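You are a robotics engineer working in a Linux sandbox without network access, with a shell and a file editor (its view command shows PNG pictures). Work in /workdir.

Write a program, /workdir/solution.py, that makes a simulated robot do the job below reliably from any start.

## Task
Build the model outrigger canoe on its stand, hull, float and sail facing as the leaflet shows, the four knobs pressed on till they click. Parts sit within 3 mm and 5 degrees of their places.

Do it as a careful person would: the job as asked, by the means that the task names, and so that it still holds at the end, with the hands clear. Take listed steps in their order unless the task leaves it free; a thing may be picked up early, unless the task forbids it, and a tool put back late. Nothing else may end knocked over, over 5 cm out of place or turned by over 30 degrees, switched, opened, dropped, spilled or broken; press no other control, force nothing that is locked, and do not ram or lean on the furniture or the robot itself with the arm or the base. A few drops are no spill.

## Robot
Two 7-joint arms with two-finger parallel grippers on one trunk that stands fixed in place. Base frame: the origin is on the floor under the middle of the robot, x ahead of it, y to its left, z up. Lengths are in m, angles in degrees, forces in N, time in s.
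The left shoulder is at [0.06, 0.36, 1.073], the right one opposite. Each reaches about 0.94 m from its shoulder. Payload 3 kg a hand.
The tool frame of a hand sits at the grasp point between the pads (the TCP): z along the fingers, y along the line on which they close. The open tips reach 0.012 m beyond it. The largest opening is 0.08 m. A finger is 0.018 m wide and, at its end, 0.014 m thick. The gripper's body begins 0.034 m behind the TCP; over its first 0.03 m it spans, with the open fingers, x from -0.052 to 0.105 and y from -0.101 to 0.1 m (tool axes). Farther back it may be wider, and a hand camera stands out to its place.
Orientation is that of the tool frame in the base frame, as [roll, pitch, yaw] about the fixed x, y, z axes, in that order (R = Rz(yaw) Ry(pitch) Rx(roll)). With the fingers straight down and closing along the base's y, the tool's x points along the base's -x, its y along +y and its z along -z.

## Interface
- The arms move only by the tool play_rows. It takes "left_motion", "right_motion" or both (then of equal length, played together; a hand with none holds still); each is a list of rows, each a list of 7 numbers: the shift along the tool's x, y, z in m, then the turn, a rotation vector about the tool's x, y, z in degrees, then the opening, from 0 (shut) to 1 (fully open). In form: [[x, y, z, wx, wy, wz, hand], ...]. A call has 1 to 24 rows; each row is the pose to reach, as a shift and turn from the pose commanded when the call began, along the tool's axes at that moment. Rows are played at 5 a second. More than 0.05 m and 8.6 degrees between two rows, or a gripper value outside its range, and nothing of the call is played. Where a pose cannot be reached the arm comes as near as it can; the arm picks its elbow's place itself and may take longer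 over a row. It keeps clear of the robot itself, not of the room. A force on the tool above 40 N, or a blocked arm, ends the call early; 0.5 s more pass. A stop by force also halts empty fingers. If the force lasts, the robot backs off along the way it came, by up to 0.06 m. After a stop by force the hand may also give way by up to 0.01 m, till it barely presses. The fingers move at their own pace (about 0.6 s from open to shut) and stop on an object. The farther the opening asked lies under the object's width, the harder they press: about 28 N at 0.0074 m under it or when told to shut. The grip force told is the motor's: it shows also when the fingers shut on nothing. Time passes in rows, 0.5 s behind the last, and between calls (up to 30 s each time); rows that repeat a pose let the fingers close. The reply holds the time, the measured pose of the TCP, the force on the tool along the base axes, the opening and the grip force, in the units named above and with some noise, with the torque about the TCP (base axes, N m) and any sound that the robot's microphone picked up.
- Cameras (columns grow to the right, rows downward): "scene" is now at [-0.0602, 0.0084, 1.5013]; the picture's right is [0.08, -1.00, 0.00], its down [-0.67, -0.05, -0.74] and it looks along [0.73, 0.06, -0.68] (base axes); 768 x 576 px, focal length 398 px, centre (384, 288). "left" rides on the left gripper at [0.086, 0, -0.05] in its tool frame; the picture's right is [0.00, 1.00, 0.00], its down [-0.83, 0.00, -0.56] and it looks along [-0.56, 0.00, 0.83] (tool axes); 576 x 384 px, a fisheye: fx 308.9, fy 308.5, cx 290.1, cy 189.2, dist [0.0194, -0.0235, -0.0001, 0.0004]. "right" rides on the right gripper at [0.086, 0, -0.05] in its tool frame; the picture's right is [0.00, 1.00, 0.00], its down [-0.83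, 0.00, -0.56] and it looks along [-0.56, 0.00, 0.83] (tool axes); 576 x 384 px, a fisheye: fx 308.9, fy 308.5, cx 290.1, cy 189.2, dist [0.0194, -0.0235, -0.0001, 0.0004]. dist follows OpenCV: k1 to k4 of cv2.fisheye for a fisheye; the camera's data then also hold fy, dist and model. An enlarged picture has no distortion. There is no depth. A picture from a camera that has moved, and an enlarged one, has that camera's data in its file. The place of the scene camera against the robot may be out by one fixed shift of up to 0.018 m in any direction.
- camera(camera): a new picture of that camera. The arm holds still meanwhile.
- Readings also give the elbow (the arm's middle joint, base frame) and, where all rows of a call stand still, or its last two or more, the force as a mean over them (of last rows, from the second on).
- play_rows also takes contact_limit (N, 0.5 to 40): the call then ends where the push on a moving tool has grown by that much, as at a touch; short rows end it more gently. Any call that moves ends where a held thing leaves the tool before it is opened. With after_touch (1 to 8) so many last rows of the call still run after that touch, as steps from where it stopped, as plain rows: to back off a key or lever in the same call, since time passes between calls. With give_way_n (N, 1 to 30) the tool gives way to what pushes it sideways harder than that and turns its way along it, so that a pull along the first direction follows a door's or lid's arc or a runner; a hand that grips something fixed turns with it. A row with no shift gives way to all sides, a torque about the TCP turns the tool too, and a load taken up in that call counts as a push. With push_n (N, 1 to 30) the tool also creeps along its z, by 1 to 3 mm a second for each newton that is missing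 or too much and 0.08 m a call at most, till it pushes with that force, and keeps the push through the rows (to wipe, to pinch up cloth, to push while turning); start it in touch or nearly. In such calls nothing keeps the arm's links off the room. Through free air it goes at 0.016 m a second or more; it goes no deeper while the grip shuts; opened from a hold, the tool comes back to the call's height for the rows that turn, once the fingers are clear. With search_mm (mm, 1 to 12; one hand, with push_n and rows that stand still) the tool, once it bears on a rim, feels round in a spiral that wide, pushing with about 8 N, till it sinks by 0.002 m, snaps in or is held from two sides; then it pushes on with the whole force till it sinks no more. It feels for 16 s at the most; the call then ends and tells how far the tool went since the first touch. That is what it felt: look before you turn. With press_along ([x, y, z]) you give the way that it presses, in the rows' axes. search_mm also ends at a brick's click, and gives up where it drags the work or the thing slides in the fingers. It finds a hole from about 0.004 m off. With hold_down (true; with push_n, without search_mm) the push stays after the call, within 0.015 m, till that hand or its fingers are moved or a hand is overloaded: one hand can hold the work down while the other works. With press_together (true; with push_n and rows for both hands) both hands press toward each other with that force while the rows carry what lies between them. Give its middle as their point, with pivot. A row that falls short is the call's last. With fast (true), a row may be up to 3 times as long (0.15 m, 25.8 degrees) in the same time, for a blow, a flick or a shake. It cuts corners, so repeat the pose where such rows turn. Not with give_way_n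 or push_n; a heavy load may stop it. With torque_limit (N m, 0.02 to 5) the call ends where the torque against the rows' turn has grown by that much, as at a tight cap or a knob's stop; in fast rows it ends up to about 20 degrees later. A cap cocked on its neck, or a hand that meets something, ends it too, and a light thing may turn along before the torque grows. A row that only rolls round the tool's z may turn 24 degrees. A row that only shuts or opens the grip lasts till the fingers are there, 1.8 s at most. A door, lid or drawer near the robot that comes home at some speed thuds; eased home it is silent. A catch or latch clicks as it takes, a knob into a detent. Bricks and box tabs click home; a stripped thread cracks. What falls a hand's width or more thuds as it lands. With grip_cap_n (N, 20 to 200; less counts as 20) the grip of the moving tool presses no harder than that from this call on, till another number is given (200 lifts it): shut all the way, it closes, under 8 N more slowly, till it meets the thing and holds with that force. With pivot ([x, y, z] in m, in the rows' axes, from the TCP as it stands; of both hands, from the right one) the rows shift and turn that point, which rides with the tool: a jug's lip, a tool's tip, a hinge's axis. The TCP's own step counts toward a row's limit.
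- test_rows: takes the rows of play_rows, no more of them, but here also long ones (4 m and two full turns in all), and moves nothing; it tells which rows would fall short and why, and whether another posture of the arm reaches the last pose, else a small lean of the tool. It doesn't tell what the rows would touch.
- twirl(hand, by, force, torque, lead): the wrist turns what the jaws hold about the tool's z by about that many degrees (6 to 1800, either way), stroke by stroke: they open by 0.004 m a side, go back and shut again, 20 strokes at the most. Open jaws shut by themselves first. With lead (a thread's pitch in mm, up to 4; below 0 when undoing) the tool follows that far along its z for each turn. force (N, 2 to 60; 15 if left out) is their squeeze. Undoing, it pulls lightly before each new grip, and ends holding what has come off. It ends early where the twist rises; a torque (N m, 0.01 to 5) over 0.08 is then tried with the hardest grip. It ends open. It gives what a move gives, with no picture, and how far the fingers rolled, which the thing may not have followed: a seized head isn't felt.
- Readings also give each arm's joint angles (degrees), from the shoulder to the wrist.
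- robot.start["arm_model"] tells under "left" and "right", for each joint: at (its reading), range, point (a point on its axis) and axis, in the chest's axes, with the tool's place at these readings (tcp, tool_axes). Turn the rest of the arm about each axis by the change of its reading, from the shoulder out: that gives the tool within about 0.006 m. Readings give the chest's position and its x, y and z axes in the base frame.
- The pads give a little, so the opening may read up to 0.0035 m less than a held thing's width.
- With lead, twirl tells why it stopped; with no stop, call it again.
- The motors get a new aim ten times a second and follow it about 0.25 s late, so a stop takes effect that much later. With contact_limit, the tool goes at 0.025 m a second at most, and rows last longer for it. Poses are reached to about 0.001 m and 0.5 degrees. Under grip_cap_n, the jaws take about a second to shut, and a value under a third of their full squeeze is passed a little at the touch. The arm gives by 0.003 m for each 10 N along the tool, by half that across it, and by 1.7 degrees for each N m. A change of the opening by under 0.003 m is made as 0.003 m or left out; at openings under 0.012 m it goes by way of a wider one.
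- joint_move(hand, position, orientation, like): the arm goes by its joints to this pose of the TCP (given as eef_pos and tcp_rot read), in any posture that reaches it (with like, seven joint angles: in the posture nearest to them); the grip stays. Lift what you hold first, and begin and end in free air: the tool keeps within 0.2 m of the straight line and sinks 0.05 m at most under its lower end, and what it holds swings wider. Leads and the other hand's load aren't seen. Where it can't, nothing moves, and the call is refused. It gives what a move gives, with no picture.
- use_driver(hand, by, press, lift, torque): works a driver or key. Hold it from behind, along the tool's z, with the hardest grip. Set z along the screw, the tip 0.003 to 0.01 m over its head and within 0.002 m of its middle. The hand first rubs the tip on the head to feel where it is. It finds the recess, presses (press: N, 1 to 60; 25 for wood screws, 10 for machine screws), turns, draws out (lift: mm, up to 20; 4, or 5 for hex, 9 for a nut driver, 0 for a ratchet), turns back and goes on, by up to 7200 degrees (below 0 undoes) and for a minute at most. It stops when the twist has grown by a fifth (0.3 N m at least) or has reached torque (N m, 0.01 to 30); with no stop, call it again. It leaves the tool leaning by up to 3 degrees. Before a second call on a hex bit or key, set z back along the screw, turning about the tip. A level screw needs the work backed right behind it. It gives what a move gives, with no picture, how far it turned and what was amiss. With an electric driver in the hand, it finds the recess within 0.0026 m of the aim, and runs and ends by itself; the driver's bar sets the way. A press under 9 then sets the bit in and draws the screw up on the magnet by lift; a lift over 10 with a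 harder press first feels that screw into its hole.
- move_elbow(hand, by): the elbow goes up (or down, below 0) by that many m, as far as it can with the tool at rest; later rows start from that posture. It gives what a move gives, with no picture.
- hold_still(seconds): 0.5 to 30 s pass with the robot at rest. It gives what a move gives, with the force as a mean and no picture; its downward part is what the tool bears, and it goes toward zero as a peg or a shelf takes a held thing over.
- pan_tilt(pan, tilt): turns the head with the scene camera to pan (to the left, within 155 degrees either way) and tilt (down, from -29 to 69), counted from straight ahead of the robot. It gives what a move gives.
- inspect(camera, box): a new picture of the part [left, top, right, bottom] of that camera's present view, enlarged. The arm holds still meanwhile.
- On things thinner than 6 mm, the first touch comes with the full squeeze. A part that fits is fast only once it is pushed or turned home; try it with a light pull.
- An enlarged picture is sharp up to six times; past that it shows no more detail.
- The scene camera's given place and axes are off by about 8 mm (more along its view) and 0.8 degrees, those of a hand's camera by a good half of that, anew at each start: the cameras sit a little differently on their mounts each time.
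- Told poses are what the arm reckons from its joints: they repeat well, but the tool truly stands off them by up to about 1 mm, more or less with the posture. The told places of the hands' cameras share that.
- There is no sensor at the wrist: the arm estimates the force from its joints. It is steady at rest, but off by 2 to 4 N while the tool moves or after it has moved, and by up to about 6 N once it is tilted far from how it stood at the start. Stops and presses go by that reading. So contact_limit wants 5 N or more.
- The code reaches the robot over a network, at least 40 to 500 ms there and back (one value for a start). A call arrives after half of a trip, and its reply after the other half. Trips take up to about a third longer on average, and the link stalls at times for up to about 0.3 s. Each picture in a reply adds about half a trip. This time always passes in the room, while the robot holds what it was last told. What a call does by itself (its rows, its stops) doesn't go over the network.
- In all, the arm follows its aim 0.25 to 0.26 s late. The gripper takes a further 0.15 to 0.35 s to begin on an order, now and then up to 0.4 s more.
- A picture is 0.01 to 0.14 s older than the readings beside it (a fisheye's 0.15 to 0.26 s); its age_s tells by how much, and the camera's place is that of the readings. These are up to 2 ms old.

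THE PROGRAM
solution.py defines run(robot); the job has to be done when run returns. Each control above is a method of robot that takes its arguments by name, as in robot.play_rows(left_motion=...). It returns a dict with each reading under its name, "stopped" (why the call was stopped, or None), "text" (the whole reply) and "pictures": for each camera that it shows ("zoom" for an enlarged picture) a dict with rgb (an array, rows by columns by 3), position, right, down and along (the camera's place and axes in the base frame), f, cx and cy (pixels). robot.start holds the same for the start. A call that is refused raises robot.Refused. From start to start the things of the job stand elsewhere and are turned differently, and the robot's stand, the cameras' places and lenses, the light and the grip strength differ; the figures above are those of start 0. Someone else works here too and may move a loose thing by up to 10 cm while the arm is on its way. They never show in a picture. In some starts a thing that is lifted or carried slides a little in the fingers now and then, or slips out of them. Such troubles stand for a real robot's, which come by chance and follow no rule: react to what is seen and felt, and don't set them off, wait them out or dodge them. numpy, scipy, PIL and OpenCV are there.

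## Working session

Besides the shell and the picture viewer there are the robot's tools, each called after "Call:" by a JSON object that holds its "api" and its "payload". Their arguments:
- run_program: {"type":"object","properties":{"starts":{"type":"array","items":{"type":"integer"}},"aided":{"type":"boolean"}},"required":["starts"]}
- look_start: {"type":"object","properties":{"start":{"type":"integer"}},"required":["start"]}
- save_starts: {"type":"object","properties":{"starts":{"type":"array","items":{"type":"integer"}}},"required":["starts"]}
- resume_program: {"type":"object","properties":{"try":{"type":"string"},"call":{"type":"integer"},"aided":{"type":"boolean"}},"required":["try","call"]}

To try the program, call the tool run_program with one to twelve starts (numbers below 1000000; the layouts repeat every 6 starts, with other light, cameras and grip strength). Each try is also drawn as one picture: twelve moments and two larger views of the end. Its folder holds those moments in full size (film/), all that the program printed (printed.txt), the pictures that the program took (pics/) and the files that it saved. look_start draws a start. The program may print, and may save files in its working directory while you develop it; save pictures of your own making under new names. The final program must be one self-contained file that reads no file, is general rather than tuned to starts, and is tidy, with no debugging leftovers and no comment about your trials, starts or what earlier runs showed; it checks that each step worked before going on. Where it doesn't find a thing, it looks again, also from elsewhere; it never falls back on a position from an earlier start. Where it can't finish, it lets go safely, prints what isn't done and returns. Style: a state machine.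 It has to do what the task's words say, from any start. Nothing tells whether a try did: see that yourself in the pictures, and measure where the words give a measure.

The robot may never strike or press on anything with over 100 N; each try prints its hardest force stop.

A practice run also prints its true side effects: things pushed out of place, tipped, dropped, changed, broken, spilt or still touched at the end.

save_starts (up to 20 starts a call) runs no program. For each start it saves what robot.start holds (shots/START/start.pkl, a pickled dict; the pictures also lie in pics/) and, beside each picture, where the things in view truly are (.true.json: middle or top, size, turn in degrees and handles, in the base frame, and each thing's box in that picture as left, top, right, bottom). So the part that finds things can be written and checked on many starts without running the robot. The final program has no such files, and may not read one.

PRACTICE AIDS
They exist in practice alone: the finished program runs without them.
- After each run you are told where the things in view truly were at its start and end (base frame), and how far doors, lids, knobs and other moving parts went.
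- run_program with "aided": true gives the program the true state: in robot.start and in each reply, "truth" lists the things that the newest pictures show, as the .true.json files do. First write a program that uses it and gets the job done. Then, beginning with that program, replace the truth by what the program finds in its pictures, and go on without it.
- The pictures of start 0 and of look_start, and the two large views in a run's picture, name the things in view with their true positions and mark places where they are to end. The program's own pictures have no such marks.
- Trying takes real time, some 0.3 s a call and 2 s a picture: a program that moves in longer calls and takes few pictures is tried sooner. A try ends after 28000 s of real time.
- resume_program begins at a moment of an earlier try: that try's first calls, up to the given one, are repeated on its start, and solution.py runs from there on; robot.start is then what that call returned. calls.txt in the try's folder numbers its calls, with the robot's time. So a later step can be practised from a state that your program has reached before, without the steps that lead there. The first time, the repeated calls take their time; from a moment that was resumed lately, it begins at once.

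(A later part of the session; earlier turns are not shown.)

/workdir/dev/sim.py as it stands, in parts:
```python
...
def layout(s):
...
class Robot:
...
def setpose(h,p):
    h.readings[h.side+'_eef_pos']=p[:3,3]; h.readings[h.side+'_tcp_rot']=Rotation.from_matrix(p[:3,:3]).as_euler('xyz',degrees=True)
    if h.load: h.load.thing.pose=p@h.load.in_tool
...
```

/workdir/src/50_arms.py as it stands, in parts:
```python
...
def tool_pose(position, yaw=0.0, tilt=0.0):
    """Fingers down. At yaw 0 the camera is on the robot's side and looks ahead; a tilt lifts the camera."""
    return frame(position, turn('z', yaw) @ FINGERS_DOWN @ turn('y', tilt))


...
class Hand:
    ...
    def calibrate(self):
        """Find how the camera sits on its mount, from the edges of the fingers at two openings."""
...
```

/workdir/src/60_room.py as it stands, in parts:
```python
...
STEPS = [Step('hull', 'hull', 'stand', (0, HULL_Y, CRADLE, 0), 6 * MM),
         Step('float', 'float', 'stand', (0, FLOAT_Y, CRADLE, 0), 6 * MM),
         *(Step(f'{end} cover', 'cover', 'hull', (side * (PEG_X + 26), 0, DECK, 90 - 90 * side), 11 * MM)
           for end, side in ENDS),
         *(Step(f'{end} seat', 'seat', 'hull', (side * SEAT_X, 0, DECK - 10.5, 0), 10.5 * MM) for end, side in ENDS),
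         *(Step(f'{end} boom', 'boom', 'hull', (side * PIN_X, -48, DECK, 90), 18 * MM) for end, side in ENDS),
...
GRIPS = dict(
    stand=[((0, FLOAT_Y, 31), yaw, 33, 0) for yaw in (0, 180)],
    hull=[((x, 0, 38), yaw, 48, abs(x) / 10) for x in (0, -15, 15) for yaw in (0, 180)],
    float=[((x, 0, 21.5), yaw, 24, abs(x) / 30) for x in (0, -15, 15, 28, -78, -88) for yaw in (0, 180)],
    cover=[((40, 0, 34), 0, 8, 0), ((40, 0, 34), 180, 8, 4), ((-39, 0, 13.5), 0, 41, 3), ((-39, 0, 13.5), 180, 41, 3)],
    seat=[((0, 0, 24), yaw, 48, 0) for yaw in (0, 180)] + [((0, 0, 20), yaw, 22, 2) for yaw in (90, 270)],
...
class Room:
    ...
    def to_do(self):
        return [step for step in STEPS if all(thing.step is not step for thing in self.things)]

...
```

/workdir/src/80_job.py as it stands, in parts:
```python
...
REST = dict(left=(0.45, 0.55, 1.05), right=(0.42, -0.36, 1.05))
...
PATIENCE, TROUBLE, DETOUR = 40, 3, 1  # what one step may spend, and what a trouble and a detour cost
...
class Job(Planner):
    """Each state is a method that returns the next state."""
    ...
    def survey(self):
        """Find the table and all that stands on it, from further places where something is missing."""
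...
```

```bash
cd /workdir; python3 dev/show.py 2 053/68:123 053/68:121 053/68:127 053/68:129; cat src/30_parts.py
```

```text
# ------------------------------------------------- the kit and the gripper (mm)

DECK, PIN_X, PEG_X, SEAT_X, STEP_X = 46, 58, 122, 85, 24
PLATE, KEEL, CRADLE, HULL_Y, FLOAT_Y = 16, 16, 17, 45.4, -50.5


def stand_shape():
    shape = Shape()
    shape.loft([at_height(rectangle(span(260 - bevel), span(160 - bevel)), z)
                for z, bevel in ((0, 0), (PLATE - 1.5, 0), (PLATE, 3.2))], 'grey', crease=50)
    for y, inner, outer in ((45.8, (103.2, 24.1), (112, 34.5)), (-50.2, (83, 21.7), (92, 32.7))):
        cradle = shape.box(span(outer[0]), span(outer[1], y), (PLATE, 21.8), 'grey')
        shape.rim(at_height(rectangle(span(inner[0]), span(inner[1], y)), 21.8), UP, cradle)
    return shape.finish()


def add_pin(shape, x):
    shape.lathe(x, 0, [(DECK, 3.05), (62, 3.05), (64, 1.75)], 'tan', crease=50)


def hull_shape():
    shape, deck = Shape(), 45.5
    stations = [(100, 24.2, 7), (125, 22, 9.6), (145, 17.45, 13.6), (165, 11.6, 21.9), (185, 4.2, 35.4)]
    stations = [(-x, width, bottom) for x, width, bottom in stations[::-1]] + stations
    angles = np.linspace(0, np.pi, 13)
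    section = list(zip(np.sign(np.cos(angles)) * np.abs(np.cos(angles)) ** 0.62, np.abs(np.sin(angles)) ** 0.62))
    body = shape.loft([[(x, width * a, deck - (deck - bottom) * b) for a, b in section]
                       for x, width, bottom in stations], 'brown', crease=45)
    for x in ((-94.5, -75.7), (75.7, 94.5), (-50.5, 8), (40, 50.5)):
        shape.rim(at_height(rectangle(x, span(31.8)), deck), UP, body)
    shape.rim(at_height(rectangle(span(10.8, STEP_X), span(10.8)), deck), UP, body)
    shape.box((8, 40), span(31.8), (40, deck - 0.2), 'red', drawn=False)
    shape.box(span(99.7), span(21.4), (0, KEEL), 'brown')
    for side in (-1, 1):
        shape.box(span(20, side * 122.2), span(8), (deck, 56.4), 'tan')
        add_pin(shape, side * PIN_X)
    return shape.finish()


def float_shape():
    shape = Shape()
    stations = [(-125.3, 3.4, 21.8), (-109.2, 7.9, 20.3), (-89.2, 11.3, 19), (-70, 12.1, 18.9), (70, 12.1, 18.9),
                (88.7, 11.4, 20.8), (107.9, 8.1, 27.8), (125.3, 3.5, 38.6)]
    rings = np.array([[(x, y, z + rise) for y, rise in circle(0, 0, radius, 12)] for x, radius, z in stations])
    body = shape.loft(rings, 'tan', convex=False, crease=50)
    shape.blocks[-2:] = [(corners, 'red', solid) for corners, _, solid in shape.blocks[-2:]]
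    shape.rim(rings[5], unit(rings[5] + np.roll(rings[5], -1, 0) - 2 * rings[5].mean(0)), body)
    shape.box(span(79.8), span(19.4), (0, KEEL), 'tan')
    for side in (-1, 1):
        post = circle(side * PIN_X, 0, 6)
        shape.loft([[(x, y, 31 - y * y / 22) for x, y in post], at_height(post, DECK)], 'tan')
        add_pin(shape, side * PIN_X)
    return shape.finish()


def cover_shape():
    shape = Shape()
    side = [(-48, 20.9), (-36, 20.55), (-15, 18), (10, 12.35), (34.2, 5)]
    plate = shape.prism(side + [(x, -y) for x, y in side[::-1]], 0, 11.4, 'yellow')
    slot = rectangle(span(21.2, -26), span(9))
    shape.rim(at_height(slot, 11.4), UP, plate)
    mirrored = [(x, -y) for x, y in side]
    walls = [side[:3] + slot[2:], mirrored[:3] + slot[:2], [side[0], mirrored[0], slot[0], slot[3]],
             side[2:] + mirrored[2:]]
    shape.blocks = [(np.array(at_height(wall, 0) + at_height(wall, 11.4)) * MM, 'yellow', plate) for wall in walls]
    prow = [((13.1, 11.4), (33.9, 1.9)), ((28.5, 21.5), (44.85, 20)), ((35.65, 40.8), (48.3, 39.7)),
            ((42.7, 46.1), (42.8, 46))]
    shape.loft([[(a[0], -3.9, a[1]), (b[0], -3.9, b[1]), (b[0], 3.9, b[1]), (a[0], 3.9, a[1])] for a, b in prow],
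               'yellow', convex=False)
    return shape.finish()


def seat_shape():
    shape = Shape()
    plate = shape.bevelled(span(22.3), span(47.8), (10.6, 18.3), 0.6, 'teal')
    shape.rim(at_height(rectangle(span(21.7), span(47.2)), 18), UP, plate)
    shape.bevelled(span(18), span(30.5), (0, 11.2), 0.6, 'teal')
    return shape.finish()


def boom_shape():
    shape = Shape()
    bar = shape.box(span(145.1), span(13.9), (0.1, 9.7), 'brown')
    for x in (-47.9, 47.9):
        shape.rim(at_height(circle(x, 0, 3.75), 9.7), UP, bar)
        shape.rim(at_height(circle(x, 0, 3.75), 0.1), -UP, bar)
    return shape.finish()


def knob_shape():
    shape = Shape()
    body = shape.lathe(0, 0, [(0, 8), (11.7, 8), (14.85, 5.1)], 'red')
    shape.rim(at_height(circle(0, 0, 3.2), 0), -UP, body)
    return shape.finish()


def holder_shape():
    shape = Shape()
    shape.box(span(69.6), span(69.6), (0, 6.4), 'brown')
    block = shape.box(span(50), span(50), (6.4, 32), 'brown')
    shape.rim(at_height(rectangle(span(11.1), span(11.1)), 32), UP, block)
    return shape.finish()


def mast(top, crease):
    shape = Shape()
    shape.bevelled(span(9.9), span(9.9), (0, 25), 0.6, 'tan')
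    shape.lathe(0, 0, [(25, 5.95)] + top, 'tan', sides=16, crease=crease)
    return shape


def sail_shape():
    shape = mast([(222.7, 6), (223.7, 5)], 50)
    ribs = [(-5.8, 62, 193.3), (-35.5, 73, 168.9), (-53.1, 82, 162.3), (-65.8, 93, 157), (-94.2, 121, 168),
            (-117.5, 163, 198.5), (-123.5, 200.5, 203.2)]
    shape.loft([[(x, -1, low), (x, 1, low), (x, 1, high), (x, -1, high)] for x, low, high in ribs], 'tan', convex=False)
    return shape.finish()


def leaflet_shape():
    shape = Shape()
    shape.loft([[(x, -96, 0), (x, 96, 0), (x, 38, 265)] for x in (-210, 210)], 'grey')
    shape.box(span(420), (-112, -100), (0, 0.2), 'table', drawn=False)
    return shape.finish()


SHAPES = dict(stand=stand_shape(), hull=hull_shape(), float=float_shape(), cover=cover_shape(), seat=seat_shape(),
              boom=boom_shape(), knob=knob_shape(), holder=holder_shape(), sail=sail_shape(), leaflet=leaflet_shape(),
              foot=mast([(55, 5.95)], 100).finish())


CAMERA_MOUNT = frame((0.086, 0, -0.0486), turn('y', -34.3) @ turn('z', 90))
FINGER_EDGES = [((6.22, 1.5, 12.39), (7.6, 12, 11.57)), ((8.96, 1, -4.71), (9, 8.5, -4.85)),
                ((-8.96, 1, -4.71), (-9, 7.5, -4.85)), ((9.16, 9.51, 7.95), (9.52, 9.44, -6.1)),
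                ((9.44, 14.28, 8.01), (9.63, 14.35, -6.09)), ((9.73, 16.67, -7.13), (11.12, 25.06, -21.78)),
                ((-8.7, 9.09, -7.32), (-9.46, 15.53, -18.63))]


def finger_edges(width):
    """The straight edges of the fingers that the hand's own camera sees, in the tool frame."""
    shape = Shape()
    shape.box(span(40), span(200), (-100, -60), 'grey', drawn=False)
    for side, ends in itertools.product((-1, 1), FINGER_EDGES):
        shape.wire(*((x, side * (y + width / MM / 2), z) for x, y, z in ends))
    return shape.finish()


def gripper_cover(width):
    """What the gripper hides from its own camera, with a small margin."""
    shape, gap = Shape(), width / MM / 2
    for side in (-1, 1):
        for sections in (((11.5, 9.5, -0.5, 15), (-5, 10, -0.5, 16)), ((-5, 10.5, 7, 17), (-36, 14, 12, 36))):
            shape.loft([at_height(rectangle((-x, x), (side * (gap + near), side * (gap + far))), z)
                        for z, x, near, far in sections], 'grey', drawn=False)
    shape.box(span(45), span(204), (-100, -34), 'grey', drawn=False)
    return shape.finish()
```

View /workdir/pics/m.png

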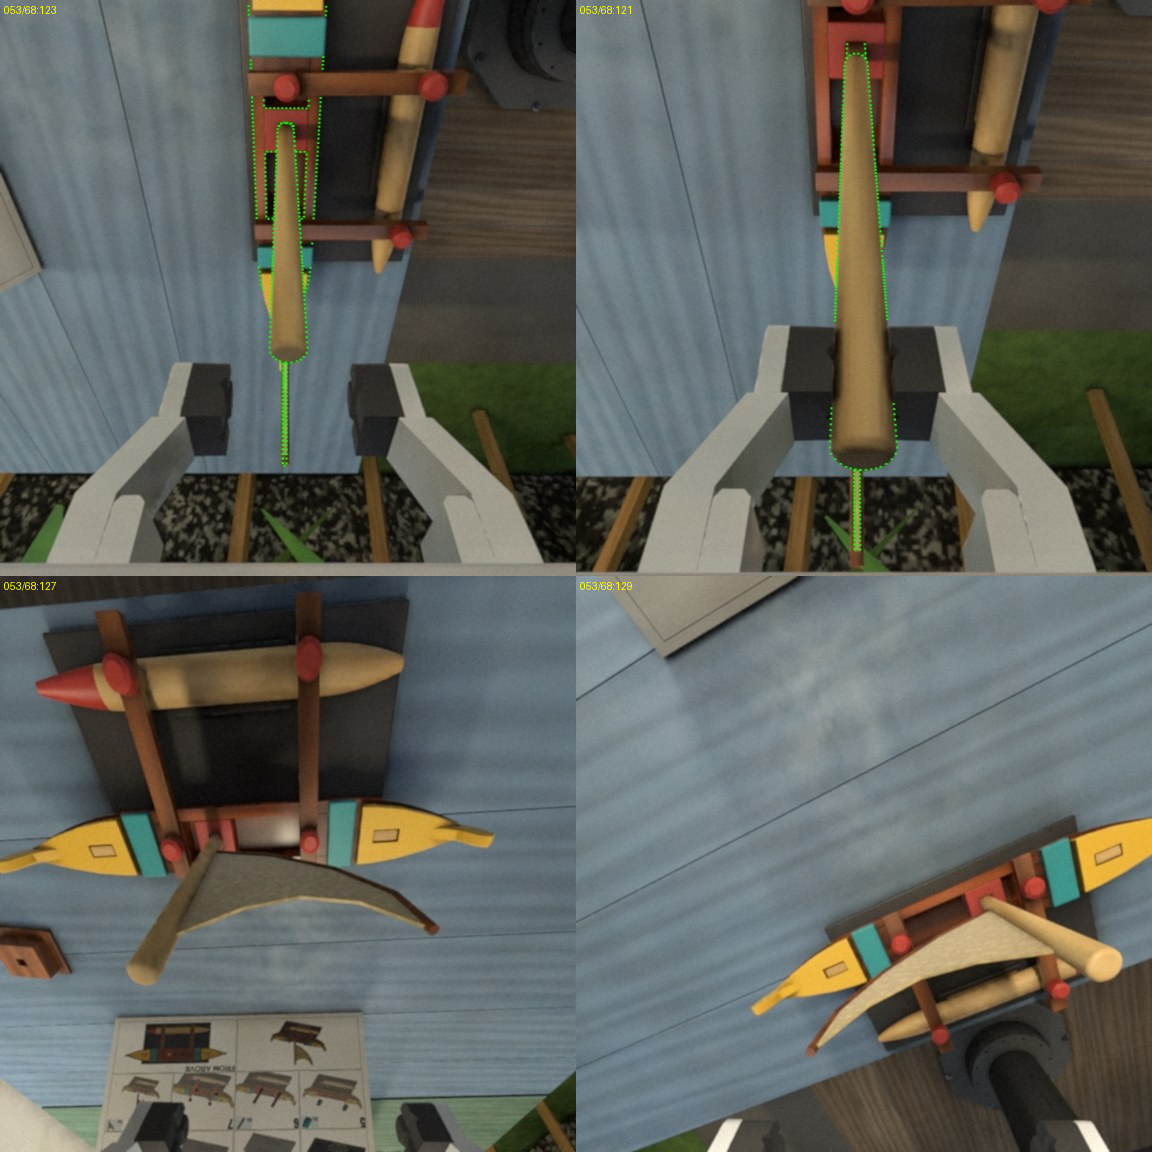

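```bash
cd /workdir; cat > /tmp/chk.py <<'E'
import re,glob,numpy as np,collections
D=collections.defaultdict(list)
for f in sorted(glob.glob('runs/04[2-9]_*/log.txt')+glob.glob('runs/05[3]_*/log.txt')):
    st='';last=None
    for l in open(f):
        if l.startswith('=='):
            if st=='check' and last: D[last[0]].append((last[1],last[2],f[5:17],l.split()[1]))
            st=l.split()[1]; last=None
        m=re.match(r'\s+fit (\w+) q ([\d.]+) p ([\d.]+) .* d \[(.*?)\]',l)
        if m: last=(m[1],np.array(m[4].split(),float),(float(m[2]),float(m[3])))
np.set_printoptions(precision=2,suppress=True,linewidth=200)
for k,v in D.items():
    d=np.array([x[0] for x in v]); dist=np.linalg.norm(d[:,:3],axis=1); ang=np.linalg.norm(d[:,3:],axis=1)
    print(k,len(v),'mean',d.mean(0),'sd',d.std(0),'dist top',np.sort(dist)[-5:],'ang top',np.sort(ang)[-5:],'minq',np.sort([x[1][0] for x in v])[:3],[x[2] for x in v if x[3]!='fitted'])
for x in D['sail']: print(x)
E
python3 /tmp/chk.py; cat src/40_fit.py
```

```text
hull 38 mean [-0.16 -0.08 -0.57 -0.02  0.29 -0.03] sd [0.23 0.34 0.31 0.07 0.13 0.19] dist top [0.98 1.   1.28 1.29 1.52] ang top [0.51 0.51 0.56 0.65 0.69] minq [0.84 0.84 0.85] []
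float 39 mean [ 0.18  0.37 -0.55 -0.08 -0.01 -0.05] sd [0.24 0.52 0.21 0.11 0.14 0.26] dist top [1.19 1.38 1.47 1.71 2.09] ang top [0.5  0.52 0.54 0.57 0.61] minq [0.81 0.81 0.81] []
cover 75 mean [ 0.03 -0.03 -0.48  0.13 -0.03  0.02] sd [0.36 0.29 0.42 0.52 0.19 0.51] dist top [1.4  1.41 1.46 1.57 2.03] ang top [1.18 1.27 1.47 1.58 1.67] minq [0.81 0.82 0.82] []
seat 74 mean [-0.   -0.08  0.53 -0.11 -0.26  0.07] sd [0.26 0.56 0.47 0.91 0.24 0.27] dist top [1.53 1.61 1.68 2.02 2.29] ang top [1.41 1.42 1.44 1.46 1.6 ] minq [0.84 0.88 0.88] []
boom 72 mean [-0.16 -0.12  0.36 -0.04  0.21 -0.02] sd [0.39 0.3  0.51 0.32 0.33 0.29] dist top [1.37 1.43 1.58 1.59 1.6 ] ang top [1.   1.06 1.06 1.14 1.22] minq [0.8  0.82 0.82] []
sail 35 mean [-0.   -0.77  2.07 -2.07  0.06 -0.  ] sd [0.23 0.52 0.66 0.22 0.2  0.28] dist top [3.08 3.09 3.32 3.39 3.65] ang top [2.37 2.4  2.41 2.44 2.51] minq [0.76 0.78 0.8 ] ['053_start68/']
(array([ 0.15, -0.91,  2.14, -2.36,  0.04, -0.26]), (0.88, 0.82), '042_start2/l', 'fitted')
(array([ 0.22, -1.28,  2.8 , -2.  ,  0.03,  0.36]), (0.82, 0.8), '043_start5/l', 'fitted')
(array([-0.17, -0.58,  1.18, -2.35,  0.15, -0.19]), (0.88, 0.84), '044_start36/', 'fitted')
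(array([ 0.4 , -0.03,  1.96, -1.89, -0.47, -0.03]), (0.76, 0.74), '044_start37/', 'fitted')
(array([ 0.15, -1.47,  2.5 , -2.03,  0.08,  0.33]), (0.85, 0.82), '044_start38/', 'fitted')
(array([ 0.21, -0.32,  2.93, -1.71, -0.12,  0.4 ]), (0.78, 0.75), '044_start39/', 'fitted')
(array([-0.11, -0.65,  1.29, -2.28,  0.34, -0.26]), (0.9, 0.86), '044_start40/', 'fitted')
(array([ 0.16, -0.41,  2.28, -1.95,  0.05, -0.33]), (0.9, 0.84), '044_start41/', 'fitted')
(array([-0.21, -0.99,  1.7 , -2.23,  0.3 , -0.2 ]), (0.92, 0.89), '044_start42/', 'fitted')
(array([-0.05, -1.22,  1.9 , -2.12, -0.02, -0.31]), (0.89, 0.86), '044_start43/', 'fitted')
(array([-0.15, -0.24,  3.38, -1.66, -0.21,  0.32]), (0.82, 0.81), '044_start45/', 'fitted')
(array([-0.3 , -0.61,  1.79, -2.03,  0.42, -0.25]), (0.9, 0.85), '044_start46/', 'fitted')
(array([-0.24, -0.66,  1.97, -2.07,  0.15, -0.25]), (0.92, 0.87), '044_start47/', 'fitted')
(array([-0.44, -1.05,  1.56, -2.4 ,  0.15, -0.4 ]), (0.92, 0.88), '049_start48/', 'fitted')
(array([-0.08, -0.18,  2.84, -1.72,  0.04,  0.38]), (0.84, 0.8), '049_start49/', 'fitted')
(array([-0.01, -1.47,  2.65, -1.98, -0.06,  0.09]), (0.88, 0.84), '049_start50/', 'fitted')
(array([ 0.14, -0.45,  2.43, -1.79,  0.27,  0.32]), (0.8, 0.77), '049_start51/', 'fitted')
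(array([ 0.37, -0.58,  1.58, -2.38,  0.32, -0.15]), (0.91, 0.84), '049_start52/', 'fitted')
(array([ 0.11, -1.02,  2.32, -2.21, -0.26,  0.38]), (0.81, 0.75), '049_start54/', 'fitted')
(array([ 0.01, -0.14,  2.08, -1.8 ,  0.03,  0.36]), (0.82, 0.77), '049_start55/', 'fitted')
(array([-0.27, -0.94,  2.13, -2.04,  0.15, -0.02]), (0.89, 0.83), '049_start56/', 'fitted')
(array([-0.28,  0.17,  1.38, -1.75,  0.26,  0.27]), (0.83, 0.79), '049_start57/', 'fitted')
(array([-0.16, -1.25,  2.81, -2.33,  0.42, -0.37]), (0.91, 0.88), '049_start58/', 'fitted')
(array([-0.09, -0.82,  1.74, -2.02, -0.15, -0.19]), (0.92, 0.85), '049_start59/', 'fitted')
(array([ 0.27, -1.23,  2.27, -2.2 , -0.16,  0.42]), (0.83, 0.79), '053_start60/', 'fitted')
(array([ 0.33, -1.04,  3.14, -1.73, -0.23,  0.14]), (0.91, 0.86), '053_start61/', 'fitted')
(array([-0.22, -0.68,  0.12, -2.47,  0.38, -0.25]), (0.85, 0.81), '053_start62/', 'fitted')
(array([-0.34, -0.16,  2.07, -1.89,  0.15,  0.19]), (0.83, 0.82), '053_start63/', 'fitted')
(array([ 0.01, -1.  ,  1.1 , -2.26,  0.03, -0.32]), (0.92, 0.88), '053_start64/', 'fitted')
(array([-0.18, -0.99,  1.9 , -2.21, -0.04, -0.36]), (0.93, 0.88), '053_start65/', 'fitted')
(array([-0.1 , -0.32,  2.05, -2.03, -0.1 ,  0.32]), (0.83, 0.78), '053_start66/', 'fitted')
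(array([ 0.35, -2.14,  2.94, -2.25, -0.08, -0.05]), (0.82, 0.83), '053_start68/', 'recover')
(array([ 0.47, -0.22,  1.75, -2.03, -0.03, -0.16]), (0.84, 0.83), '053_start69/', 'fitted')
(array([ 0.11, -0.13,  1.3 , -2.23,  0.22, -0.24]), (0.91, 0.88), '053_start70/', 'fitted')
(array([-0.21, -1.81,  2.41, -1.98,  0.1 ,  0.15]), (0.89, 0.83), '053_start71/', 'fitted')
# ----------------------------------------------------- fitting shapes to edges

DIRECTIONS = 12

# A colour is a curve of (log red/green, log green/blue, width), counted from the tint of the table top.
COLOURS = dict(table=[(-0.16, -0.22, 0.06), (0.01, 0.01, 0.05)],
               grey=[(0.11, 0.07, 0.05), (0.25, 0.25, 0.08)],
               brown=[(0.22, 0.12, 0.06), (0.45, 0.3, 0.1), (0.65, 0.55, 0.14), (0.9, 1.1, 0.22)],
               tan=[(0.22, 0.28, 0.06), (0.4, 0.66, 0.09)],
               yellow=[(0.27, 0.55, 0.08), (0.36, 1.0, 0.11), (0.4, 2.5, 0.2)],
               red=[(0.4, 0.05, 0.06), (1.0, 0.17, 0.14), (2.0, 0.4, 0.3)],
               teal=[(-0.22, 0.1, 0.1), (-0.7, 0.03, 0.2), (-2.0, 0.05, 0.3)])
ALIKE = dict(tan=('tan', 'brown', 'yellow'), brown=('brown', 'tan', 'red'), yellow=('yellow', 'tan'), red=('red',),
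             teal=('teal',))


class View:
    """An undistorted picture and the pose of its camera (x right, y down, z along)."""

    def __init__(self, picture, pose, covers=(), balance=0j):
        self.rgb, self.f, self.pose, self.covers = picture['rgb'], picture['f'], pose, list(covers)
        self.balance = balance
        self.centre = np.array([picture['cx'], picture['cy']]) - 0.5
        self.size = np.array(self.rgb.shape[1::-1])
        soft = np.sqrt(cv2.GaussianBlur(self.rgb.astype(np.float32), (0, 0), 0.9) + 4)
        self.features = soft @ np.array([[0.5, 1.2, 0.6], [0.5, -1.2, 0.6], [0.5, 0, -1.2]], np.float32)
        self._gradients = [cv2.Sobel(self.features, cv2.CV_32F, *axis) / 8 for axis in ((1, 0), (0, 1))]
        self.grain = 0.03 + 3 * np.median(np.linalg.norm(self._gradients[0][::4, ::4], axis=2))
        self._edges = {}

    def project(self, points):
        local = (points - self.pose[:3, 3]) @ self.pose[:3, :3]
        return self.centre + self.f * local[..., :2] / np.maximum(local[..., 2:], 1e-3)

    def scale(self, point):
        """Pixels per metre at this point."""
        return self.f / max((point - self.pose[:3, 3]) @ self.pose[:3, 2], 0.03)

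    def onto_height(self, pixels, z):
        local = (np.atleast_2d(pixels) - self.centre) / self.f
        rays = np.c_[local, np.ones(len(local))] @ self.pose[:3, :3].T
        return self.pose[:3, 3] + rays * (z - self.pose[2, 3]) / np.minimum(rays[:, 2:], -1e-3)

    def inside(self, pixels, margin=3):
        return np.all((pixels > margin) & (pixels < self.size - 1 - margin), -1)

    def at(self, pixels):
        """Row and column of the nearest pixels."""
        whole = np.clip(np.rint(pixels), 0, self.size - 1).astype(np.intp)
        return whole[..., 1], whole[..., 0]

    def hidden(self, points, scene, owner=None, solids=None):
        """Which points lie behind one of the (shape, pose) pairs; solids belong to the pair owner."""
        eye, none = self.pose[:3, 3], np.full(len(points), -1)
        hidden = np.zeros(len(points), bool)
        rays = unit(points - eye)
        for pair in scene + self.covers:
            shape, back = pair[0], inverse(pair[1])
            off_ray = np.linalg.norm(np.cross(rays, carry(pair[1], shape.middle) - eye), axis=1)
            index = np.flatnonzero((off_ray < shape.radius) & ~hidden)
            if len(index):
                own = solids if pair is owner else none
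                hidden[index] = shape.hides(carry(back, eye), carry(back, points[index]), own[index])
        return hidden

    def silhouette(self, scene, colours=COLOURS):
        mask = np.zeros(self.rgb.shape[:2], np.uint8)
        for shape, pose in scene:
            for corners in (corners for corners, colour, _ in shape.blocks if colour in colours):
                pixels = np.clip(self.project(carry(pose, corners)), -1e4, 1e4)
                cv2.fillConvexPoly(mask, cv2.convexHull(np.rint(pixels).astype(np.int32)), 1)
        return mask

    def tints(self):
        """Each pixel's tint as a complex number; a red that is burnt out counts a little more."""
        red, green, blue = np.log(cv2.GaussianBlur(self.rgb.astype(np.float32), (0, 0), 0.7) + 6).transpose(2, 0, 1)
        burnt = np.clip((red - np.log(235)) * 1.5, 0, 1) * np.clip((green - blue) * 4, 0, 1)
        return (red - green + burnt) + 1j * (green - blue)

    def tint_at(self, points):
        """The middle tint of those points that the view shows."""
        pixels = self.project(points)
        tints = self.tints()[self.at(pixels[self.inside(pixels)])]
        return np.median(tints.real) + 1j * np.median(tints.imag)

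    @cached_property
    def colours(self):
        """A mask for each colour."""
        tints, masks = self.tints() - np.complex64(self.balance), {}
        for name, curve in COLOURS.items():
            masks[name] = np.zeros(tints.shape, bool)
            for (x0, y0, width0), (x1, y1, width1) in zip(curve, curve[1:]):
                start, way = complex(x0, y0), complex(x1 - x0, y1 - y0)
                share = np.clip(((tints - start) / way).real, 0, 1)
                masks[name] |= np.abs(tints - start - share * way) < width0 + share * (width1 - width0)
        return masks

    def edges(self, blur):
        """Per direction across an edge: how near each pixel is to such an edge (0 to 1)."""
        if 0 not in self._edges:
            gx, gy = self._gradients
            xx, xy, yy = (np.einsum('ijk,ijk->ij', a, b) for a, b in ((gx, gx), (gx, gy), (gy, gy)))
            power, across = xx + yy, np.arctan2(2 * xy, xx - yy) / 2
            grid = np.indices(power.shape, np.float32)[::-1].transpose(1, 2, 0)
            step = np.dstack([np.cos(across), np.sin(across)])
            sides = [cv2.remap(power, grid + side * step, None, cv2.INTER_LINEAR) for side in (-1, 1)]
            clear = (power >= np.maximum(*sides)) * power / (power + np.float32(2 * self.grain) ** 2)
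            self._edges[0] = [clear * np.cos(across - np.float32(i * np.pi / DIRECTIONS)) ** 16
                              for i in range(DIRECTIONS)]
        if blur not in self._edges:
            self._edges[blur] = np.stack([np.tanh(cv2.GaussianBlur(layer, (0, 0), blur) * np.float32(3 * blur))
                                          for layer in self._edges[0]])
        return self._edges[blur]


class Outline:
    """Points on those edges of one shape that a view shows."""

    def __init__(self, view, shape, pose, scene, spacing=5):
        self.view, self.pose = view, pose
        lines = shape.lines
        eye = carry(inverse(pose), view.pose[:3, 3])
        toward = unit(eye - (lines[:, 0:3] + lines[:, 3:6]) / 2)
        left, right = (np.sum(lines[:, i:i + 3] * toward, 1) for i in (6, 9))
        shown = (left * right < 0) | ((lines[:, 12] > 0) & (np.maximum(left, right) > 0.1))
        ends = view.project(carry(pose, lines[:, :6].reshape(-1, 2, 3)))
        length = np.linalg.norm(ends[:, 1] - ends[:, 0], axis=1)
        counts = np.where(shown & (length > 0.7) & (length < 6000), np.maximum(1, length // spacing), 0).astype(int)
        line = np.repeat(np.arange(len(lines)), counts)
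        share = (np.arange(len(line)) - np.repeat(np.cumsum(counts) - counts, counts) + 0.5) / counts[line]
        local = lines[line, 0:3] + share[:, None] * (lines[line, 3:6] - lines[line, 0:3])
        points = carry(pose, local)
        keep = view.inside(view.project(points))
        own = (shape, pose)
        keep[keep] = ~view.hidden(points[keep], scene + [own], own, lines[line[keep], 13])
        self.line, self.share, self.local, self.points = line[keep], share[keep], local[keep], points[keep]
        self.weight = np.minimum(1, length / np.maximum(counts, 1) / spacing)[self.line]
        self.pixels = view.project(self.points)
        self.along = unit(ends[self.line, 1] - ends[self.line, 0])
        self.normal = self.along[:, ::-1] * [1, -1]

    def __len__(self):
        return len(self.line)

    def scores(self, pixels, blur):
        """How well each set of pixels, taken for these points, lies on edges of the right direction."""
        angle = np.arctan2(self.normal[:, 1], self.normal[:, 0])
        direction = np.rint(angle / np.pi * DIRECTIONS).astype(int) % DIRECTIONS
        return self.view.edges(blur)[(direction, *self.view.at(pixels))] @ self.weight / (self.weight.sum() + 1e-9)

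    def peaks(self, reach):
        """Per point and step across its edge: the offset of a contrast peak there, and how clear it is."""
        steps = np.arange(-reach - 2, reach + 2.25, 0.5)
        across = self.pixels[:, None] + steps[None, :, None] * self.normal[:, None]
        profile = 0
        for slide in (-2, 0, 2):
            grid = (across + slide * (self.along * self.weight[:, None])[:, None]).astype(np.float32)
            profile = profile + cv2.remap(self.view.features, grid, None, cv2.INTER_LINEAR,
                                          borderMode=cv2.BORDER_REPLICATE)
        contrast = np.linalg.norm(profile[:, 4:] - profile[:, :-4], axis=2) / 6
        before, here, after = contrast[:, :-2], contrast[:, 1:-1], contrast[:, 2:]
        peak = (here > before) & (here >= after)
        fine = 0.25 * (after - before) / np.maximum(2 * here - before - after, 1e-6)
        return steps[3:-3] + np.clip(fine, -0.25, 0.25), peak * here ** 2 / (here ** 2 + self.view.grain ** 2)

    def slopes(self):
        """How a nudge of the pose moves each point across its edge, in pixels."""
        view = self.view
        local = (self.points - view.pose[:3, 3]) @ view.pose[:3, :3]
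        depth = local[:, 2:]
        by_shift = np.c_[self.normal, -np.sum(self.normal * local[:, :2], 1, keepdims=True) / depth]
        by_shift = (view.f * by_shift / depth) @ view.pose[:3, :3].T
        return np.c_[by_shift, np.cross(self.points - self.pose[:3, 3], by_shift)]


@dataclass
class Fit:
    """Quality is the share of the outline that lies on edges; proof is that share of the points that fix the pose."""
    pose: np.ndarray
    quality: float = 0.0
    proof: float = 0.0
    points: float = 0.0
    colour: float = 0.0
    surprise: float = 0.0

    @property
    def merit(self):
        return 0.6 * self.quality + 0.4 * self.proof + 0.3 * self.colour - 0.005 * self.surprise


def spread_of(mm, degrees, axes=np.eye(3), lever=np.zeros(3)):
    """Covariance of a nudge, from deviations along and about the axes; the turn's centre lies at -lever."""
    mix = np.kron(np.eye(2), axes)
    mix[:3, 3:] = np.cross(axes.T, lever).T
    return mix @ np.diag(np.r_[np.ones(3) * mm * MM, np.ones(3) * degrees * DEG] ** 2) @ mix.T


def sift(view, shape, pose, spread, scene, count=3):
    """The few most promising poses within the spread, by ever finer random trials."""
    outline = Outline(view, shape, pose, scene, 4)
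    if len(outline) > 250:
        outline = Outline(view, shape, pose, scene, len(outline) / 50)
    if len(outline) < 6:
        return [pose]
    random, root = np.random.default_rng(0), np.linalg.cholesky(spread + 1e-14 * np.eye(6))
    stride = np.percentile(np.linalg.norm(outline.slopes() @ root, axis=1), 80)
    arms, kept = outline.points - pose[:3, 3], np.zeros((1, 6))
    for share, trials in ((1.2, 4000), (0.3, 250), (0.1, 120)):
        draws = (kept[:, None] + share * random.normal(size=(len(kept), trials, 6))).reshape(-1, 6)
        draws = np.r_[kept, draws]
        steps = draws @ root.T
        turned = arms @ Rotation.from_rotvec(steps[:, 3:]).as_matrix().transpose(0, 2, 1)
        blur = float(np.clip(2 ** np.rint(np.log2(share * stride / 5 + 1e-3)), 1, 8))
        scores = outline.scores(view.project(turned + (pose[:3, 3] + steps[:, :3])[:, None]), blur)
        scores = scores - 0.002 * np.sum(draws ** 2, 1)
        moves, best = steps @ outline.slopes().T, []
        while len(best) < (8 if share > 0.1 else count) and scores.max() > -1:
            best.append(scores.argmax())
            scores[np.abs(moves - moves[best[-1]]).mean(1) < 1.5 * blur] = -1
        kept = draws[best]
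    return [nudged(pose, step) for step in kept @ root.T]


def refine(sightings, pose, expected, spread, scene):
    """Least squares on the edges that (view, shape) pairs show of one pose, which is expected within the spread."""
    known = np.linalg.inv(spread)
    for widths in ((3.0, 2.5, 2.0, 1.6), (1.6, 1.3, 1.0, 1.0)):
        outlines = [Outline(view, shape, pose, scene) for view, shape in sightings]
        outlines = [outline for outline in outlines if len(outline)]
        if sum(map(len, outlines)) < 6:
            return Fit(expected)
        offsets, clear = (np.concatenate(part) for part in zip(*(outline.peaks(9) for outline in outlines)))
        slopes = np.concatenate([outline.slopes() for outline in outlines])
        weight = np.concatenate([outline.weight for outline in outlines])
        company = np.concatenate([np.bincount(outline.line)[outline.line] for outline in outlines])
        rounding = 0.12 * MM * np.linalg.norm(slopes[:, :3], axis=1)
        noise = 0.5 + (company + 3) * rounding ** 2
        off, step = difference(pose, expected), np.zeros(6)
        for width in widths:
            misses = (offsets - (slopes @ step)[:, None]) / np.hypot(width, 1.5 * rounding)[:, None]
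            pull = clear * np.exp(-0.5 * misses ** 2)
            total = pull.sum(1)
            trust = weight * total / (total + 0.15) / noise
            target = np.sum(pull * offsets, 1) / (total + 1e-9)
            stiffness = slopes.T @ (slopes * trust[:, None]) + known
            step = np.linalg.solve(stiffness, slopes.T @ (trust * target) - known @ off)
        pose = nudged(pose, step)
    weighted = slopes * (weight / noise)[:, None]
    leverage = np.sum(slopes @ np.linalg.inv(slopes.T @ weighted + known) * weighted, 1)
    off, match = difference(pose, expected), pull.max(1)
    return Fit(pose, quality=match @ weight / weight.sum(), proof=match @ leverage / leverage.sum(),
               points=weight.sum(), surprise=off @ known @ off)


def locate(view, shape, expected, spread, scene):
    """The best fit of a shape that is expected at a pose, within the spread."""
    fits = [refine([(view, shape)], pose, expected, spread, scene)
            for pose in [expected] + sift(view, shape, expected, spread, scene)]
    for fit in fits:
        fit.colour = colour_match(view, shape, fit.pose, scene)
    return max(fits, key=lambda fit: fit.merit)


def colour_votes(view, colour, blind):
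    """Per pixel: for (1) or against (below 0) a thing of this colour; a pixel that is blind has no say."""
    votes = np.where(view.colours[colour], 1, np.where(view.colours['table'], -1, -0.3)).astype(np.float32)
    votes[blind] = votes[[0, -1]] = votes[:, [0, -1]] = 0
    return votes


def colour_match(view, shape, pose, scene):
    """The mean vote on those parts of the shape that are in sight; less where few of them are."""
    votes = []
    for colour, points in shape.paint:
        points = carry(pose, points)
        pixels = view.project(points)
        seen = view.inside(pixels) & ~view.hidden(points, scene)
        votes += list(colour_votes(view, colour, [])[view.at(pixels[seen])])
    return float(np.sum(votes)) / max(len(votes), 35)
```

```bash
cd /workdir; grep -c "" /dev/null; for f in runs/0[2-5]*_start*/printed.txt; do t=$(grep Trouble $f | head -2 | tr '\n' ';'); [ -n "$t" ] && echo "$(dirname $f | cut -c6-) $t"; done | grep -E "^0(3[5-8]|4[2-9]|5[03])" | cut -c1-200; grep -E "^==|SAY" runs/053_start67/log.txt | sed -n '/pick stern boom/,+8p' | head -12; python3 - <<'E'
from PIL import Image
im=Image.open('/workdir/runs/053_start67/film.png'); print(im.size)
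E
```

```text
0
035_start25 Trouble: the knob left the right hand;Trouble: the float left the left hand;
035_start26 Trouble: the fingers shut on 20 mm, not on the float;Trouble: the fingers shut on 20 mm, not on the float;
035_start27 Trouble: the seat is not where it was;Trouble: the seat is not where it was;
036_start32 Trouble: the knob is not where it was;
036_start33 Trouble: the hull is not where it was;Trouble: the right arm was stopped: it fell short;
036_start34 Trouble: the left arm was stopped: stopped in row 6 (left hand): the force on the tool passed its limit at 40 N (the readings are from after the stop); the commanded pose is now the measur
036_start35 Trouble: the left arm was stopped: stopped in row 2 (left hand): the force on the tool passed its limit at 40 N (the readings are from after the stop); the commanded pose is now the measur
038_start26 Trouble: the knob is not where it was;
044_start36 Trouble: the cover left the left hand;
044_start37 Trouble: the seat left the left hand;Trouble: the seat left the left hand;
044_start38 Trouble: the fingers shut on 0 mm, not on the stand;
044_start41 Trouble: the cover is not where it was;
044_start43 Trouble: the cover is not where it was;
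044_start44 Trouble: the hull is not where it was;Trouble: no grip serves the hull;
045_start44 Trouble: no grip serves the hull;Trouble: no grip serves the hull;
046_start44 Trouble: the left arm was stopped: stopped in row 2 (left hand): the force on the tool passed its limit at 40 N (the readings are from after the stop); the commanded pose is now the measur
047_start44 Trouble: there is no free way for the right hand;Trouble: there is no free way for the right hand;
048_start44 Trouble: there is no free way for the right hand;Trouble: there is no free way for the right hand;
049_start48 Trouble: the stand is not where it was;
049_start50 Trouble: the knob is not where it was;
049_start51 Trouble: the cover left the left hand;Trouble: the seat left the left hand;
049_start53 Trouble: the cover left the left hand;Trouble: no grip serves the stern cover;
049_start55 Trouble: the stand is not where it was;Trouble: the boom left the right hand;
050_start53 Trouble: the cover left the left hand;
053_start60 Trouble: the seat is not where it was;
053_start63 Trouble: the stand is not where it was;
053_start67 Trouble: the boom is not where it was;Trouble: no grip serves the stern boom;
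053_start68 Trouble: the sail does not sit in its place;Trouble: no sail is in sight;
053_start69 Trouble: the cover left the left hand;
053_start70 Trouble: the boom left the right hand;
== pick stern boom (call 323, 94s cpu)
SAY Trouble: the boom is not where it was
== recover stern boom (call 330, 97s cpu)
== review stern boom (call 331, 97s cpu)
== choose stern boom (call 373, 112s cpu)
== make_room stern boom (call 373, 113s cpu)
SAY Trouble: no grip serves the stern boom
== recover stern boom (call 373, 135s cpu)
== review stern boom (call 374, 135s cpu)
(1280, 1000)
```

View /workdir/runs/053_start67/film.png

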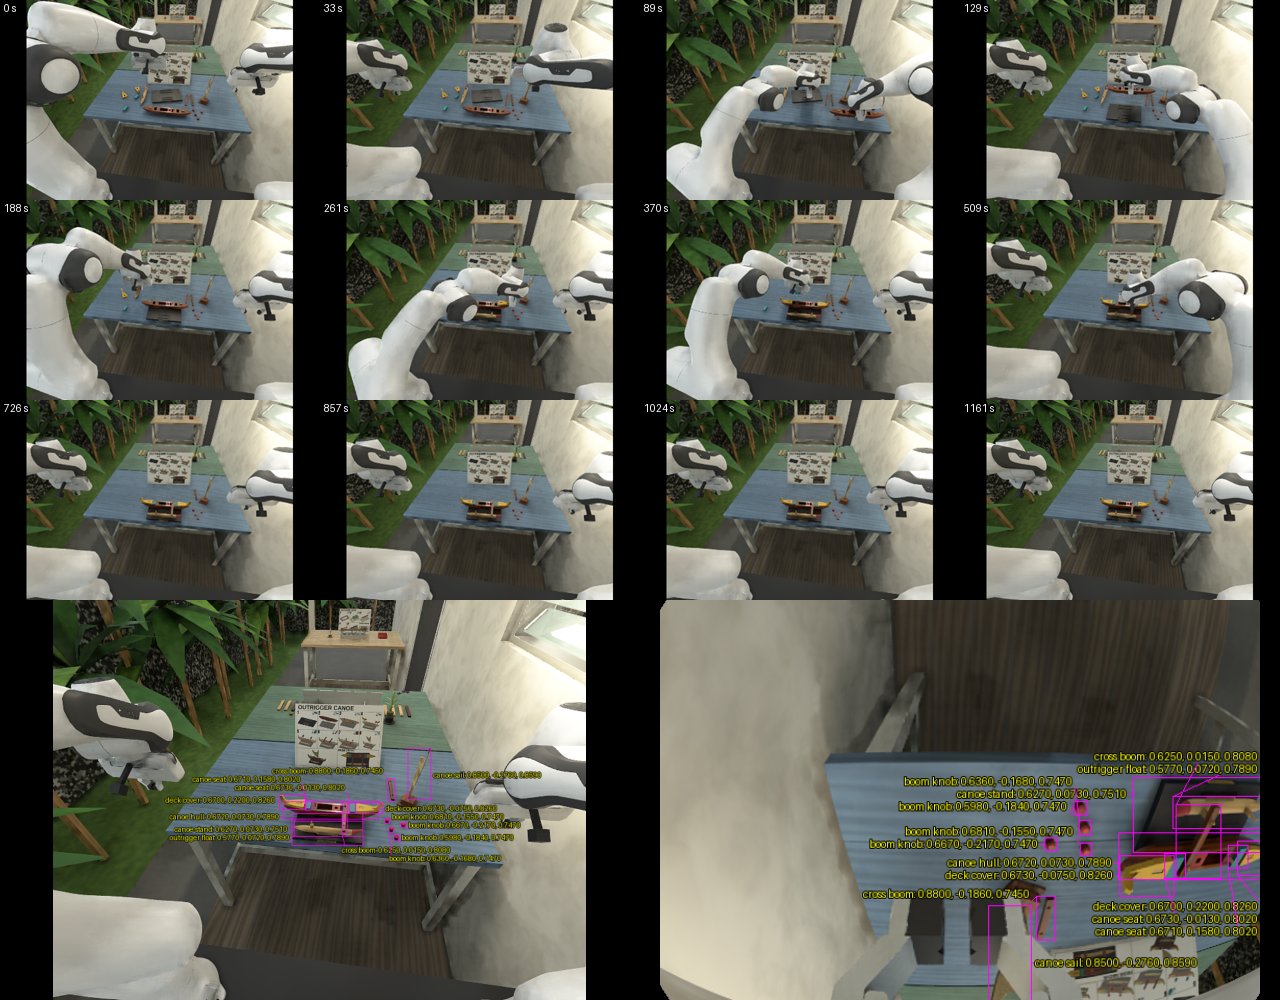

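```bash
cd /workdir; cat > dev/moved.py <<'E'
"""moved.py layout n [kinds]: each picked thing moved at random; does its step still get done?"""
import sys,copy
_a=sys.argv; __name__='x'
exec(open('/workdir/dev/sim.py').read())
s,n=int(_a[1]),int(_a[2]); kinds=_a[3].split(',') if len(_a)>3 else list(GRIPS)
RNG=np.random.default_rng(s); J=Job(Robot()); J.world=layout(s); J.notes=[]; J.trace=['']; J.drop=J.move=J.drop_in=None
for side,h in J.hands.items(): setpose(h,tool_pose(REST[side]))
def clone(j):
    memo={id(x):x for x in STEPS+[j.hands['left'].robot,j.hands['left'].arm,j.hands['right'].arm]}
    return copy.deepcopy(j,memo)
def until_fitted(j,state):
    while state:
        name=j.state=None
        try:
            if j.patience<=0: return None
            nxt=state(); 
            if j.state=='fitted': return nxt
            state=nxt
        except (Trouble,ValueError) as t:
            j.notes.append(str(t)); j.patience-=TROUBLE; state=j.recover
            if sum('no grip serves' in x for x in j.notes)>1: return None
main=J; J.calibrate(); J.survey(); seen=0
while main.room.to_do():
    step=main.room.to_do()[0]
    if step.kind in kinds and not(step.kind=='knob' and step.name!='bow knob of the hull' and step.name!='stern knob of the float'):
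        bad=0
        for k in range(n):
            J=clone(main); J.move=step.kind; J.trace=['']; J.notes=[]; RNG=np.random.default_rng(s*1000+seen); seen+=1; t0=time.time()
            ok=until_fitted(J,J.choose)
            if not ok:
                bad+=1; print('  FAIL',s,step.name,[x[:50] for x in dict.fromkeys(J.notes)][1:],' '.join(J.trace),flush=True)
                pickle.dump(dict(things=[(t.kind,t.pose,t.step and STEPS.index(t.step)) for t in J.world],step=STEPS.index(step),work=J.work_place,home=J.stand_home),open(f'/workdir/dev/cases/m{s}_{seen}.pkl','wb'))
        print(s,step.name,bad,'of',n,flush=True)
    J=main; RNG=np.random.default_rng(0); assert until_fitted(J,J.choose)
E
mkdir -p dev/cases; export OMP_NUM_THREADS=1 OPENBLAS_NUM_THREADS=1; nohup sh -c 'for s in 0 1 2; do python3 dev/moved.py $s 8; done' > /tmp/mv1.txt 2>&1 &
nohup sh -c 'for s in 3 4 5; do python3 dev/moved.py $s 8; done' > /tmp/mv2.txt 2>&1 &
sleep 560; cat /tmp/mv1.txt /tmp/mv2.txt
```

```text
0 hull 0 of 8
0 float 0 of 8
0 bow cover 0 of 8
0 stern cover 0 of 8
3 hull 0 of 8
3 float 0 of 8
3 bow cover 0 of 8
```

```bash
cd /workdir; pgrep -af moved.py; cat /tmp/mv1.txt /tmp/mv2.txt; diff -rq src dev/src_v7
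```

```text
14395 sh -c for s in 0 1 2; do python3 dev/moved.py $s 8; done
14396 sh -c for s in 3 4 5; do python3 dev/moved.py $s 8; done
0 hull 0 of 8
0 float 0 of 8
0 bow cover 0 of 8
0 stern cover 0 of 8
0 bow seat 0 of 8
3 hull 0 of 8
3 float 0 of 8
3 bow cover 0 of 8
3 stern cover 0 of 8
3 bow seat 0 of 8
Files src/50_arms.py and dev/src_v7/50_arms.py differ
Files src/60_room.py and dev/src_v7/60_room.py differ
Files src/80_job.py and dev/src_v7/80_job.py differ
```

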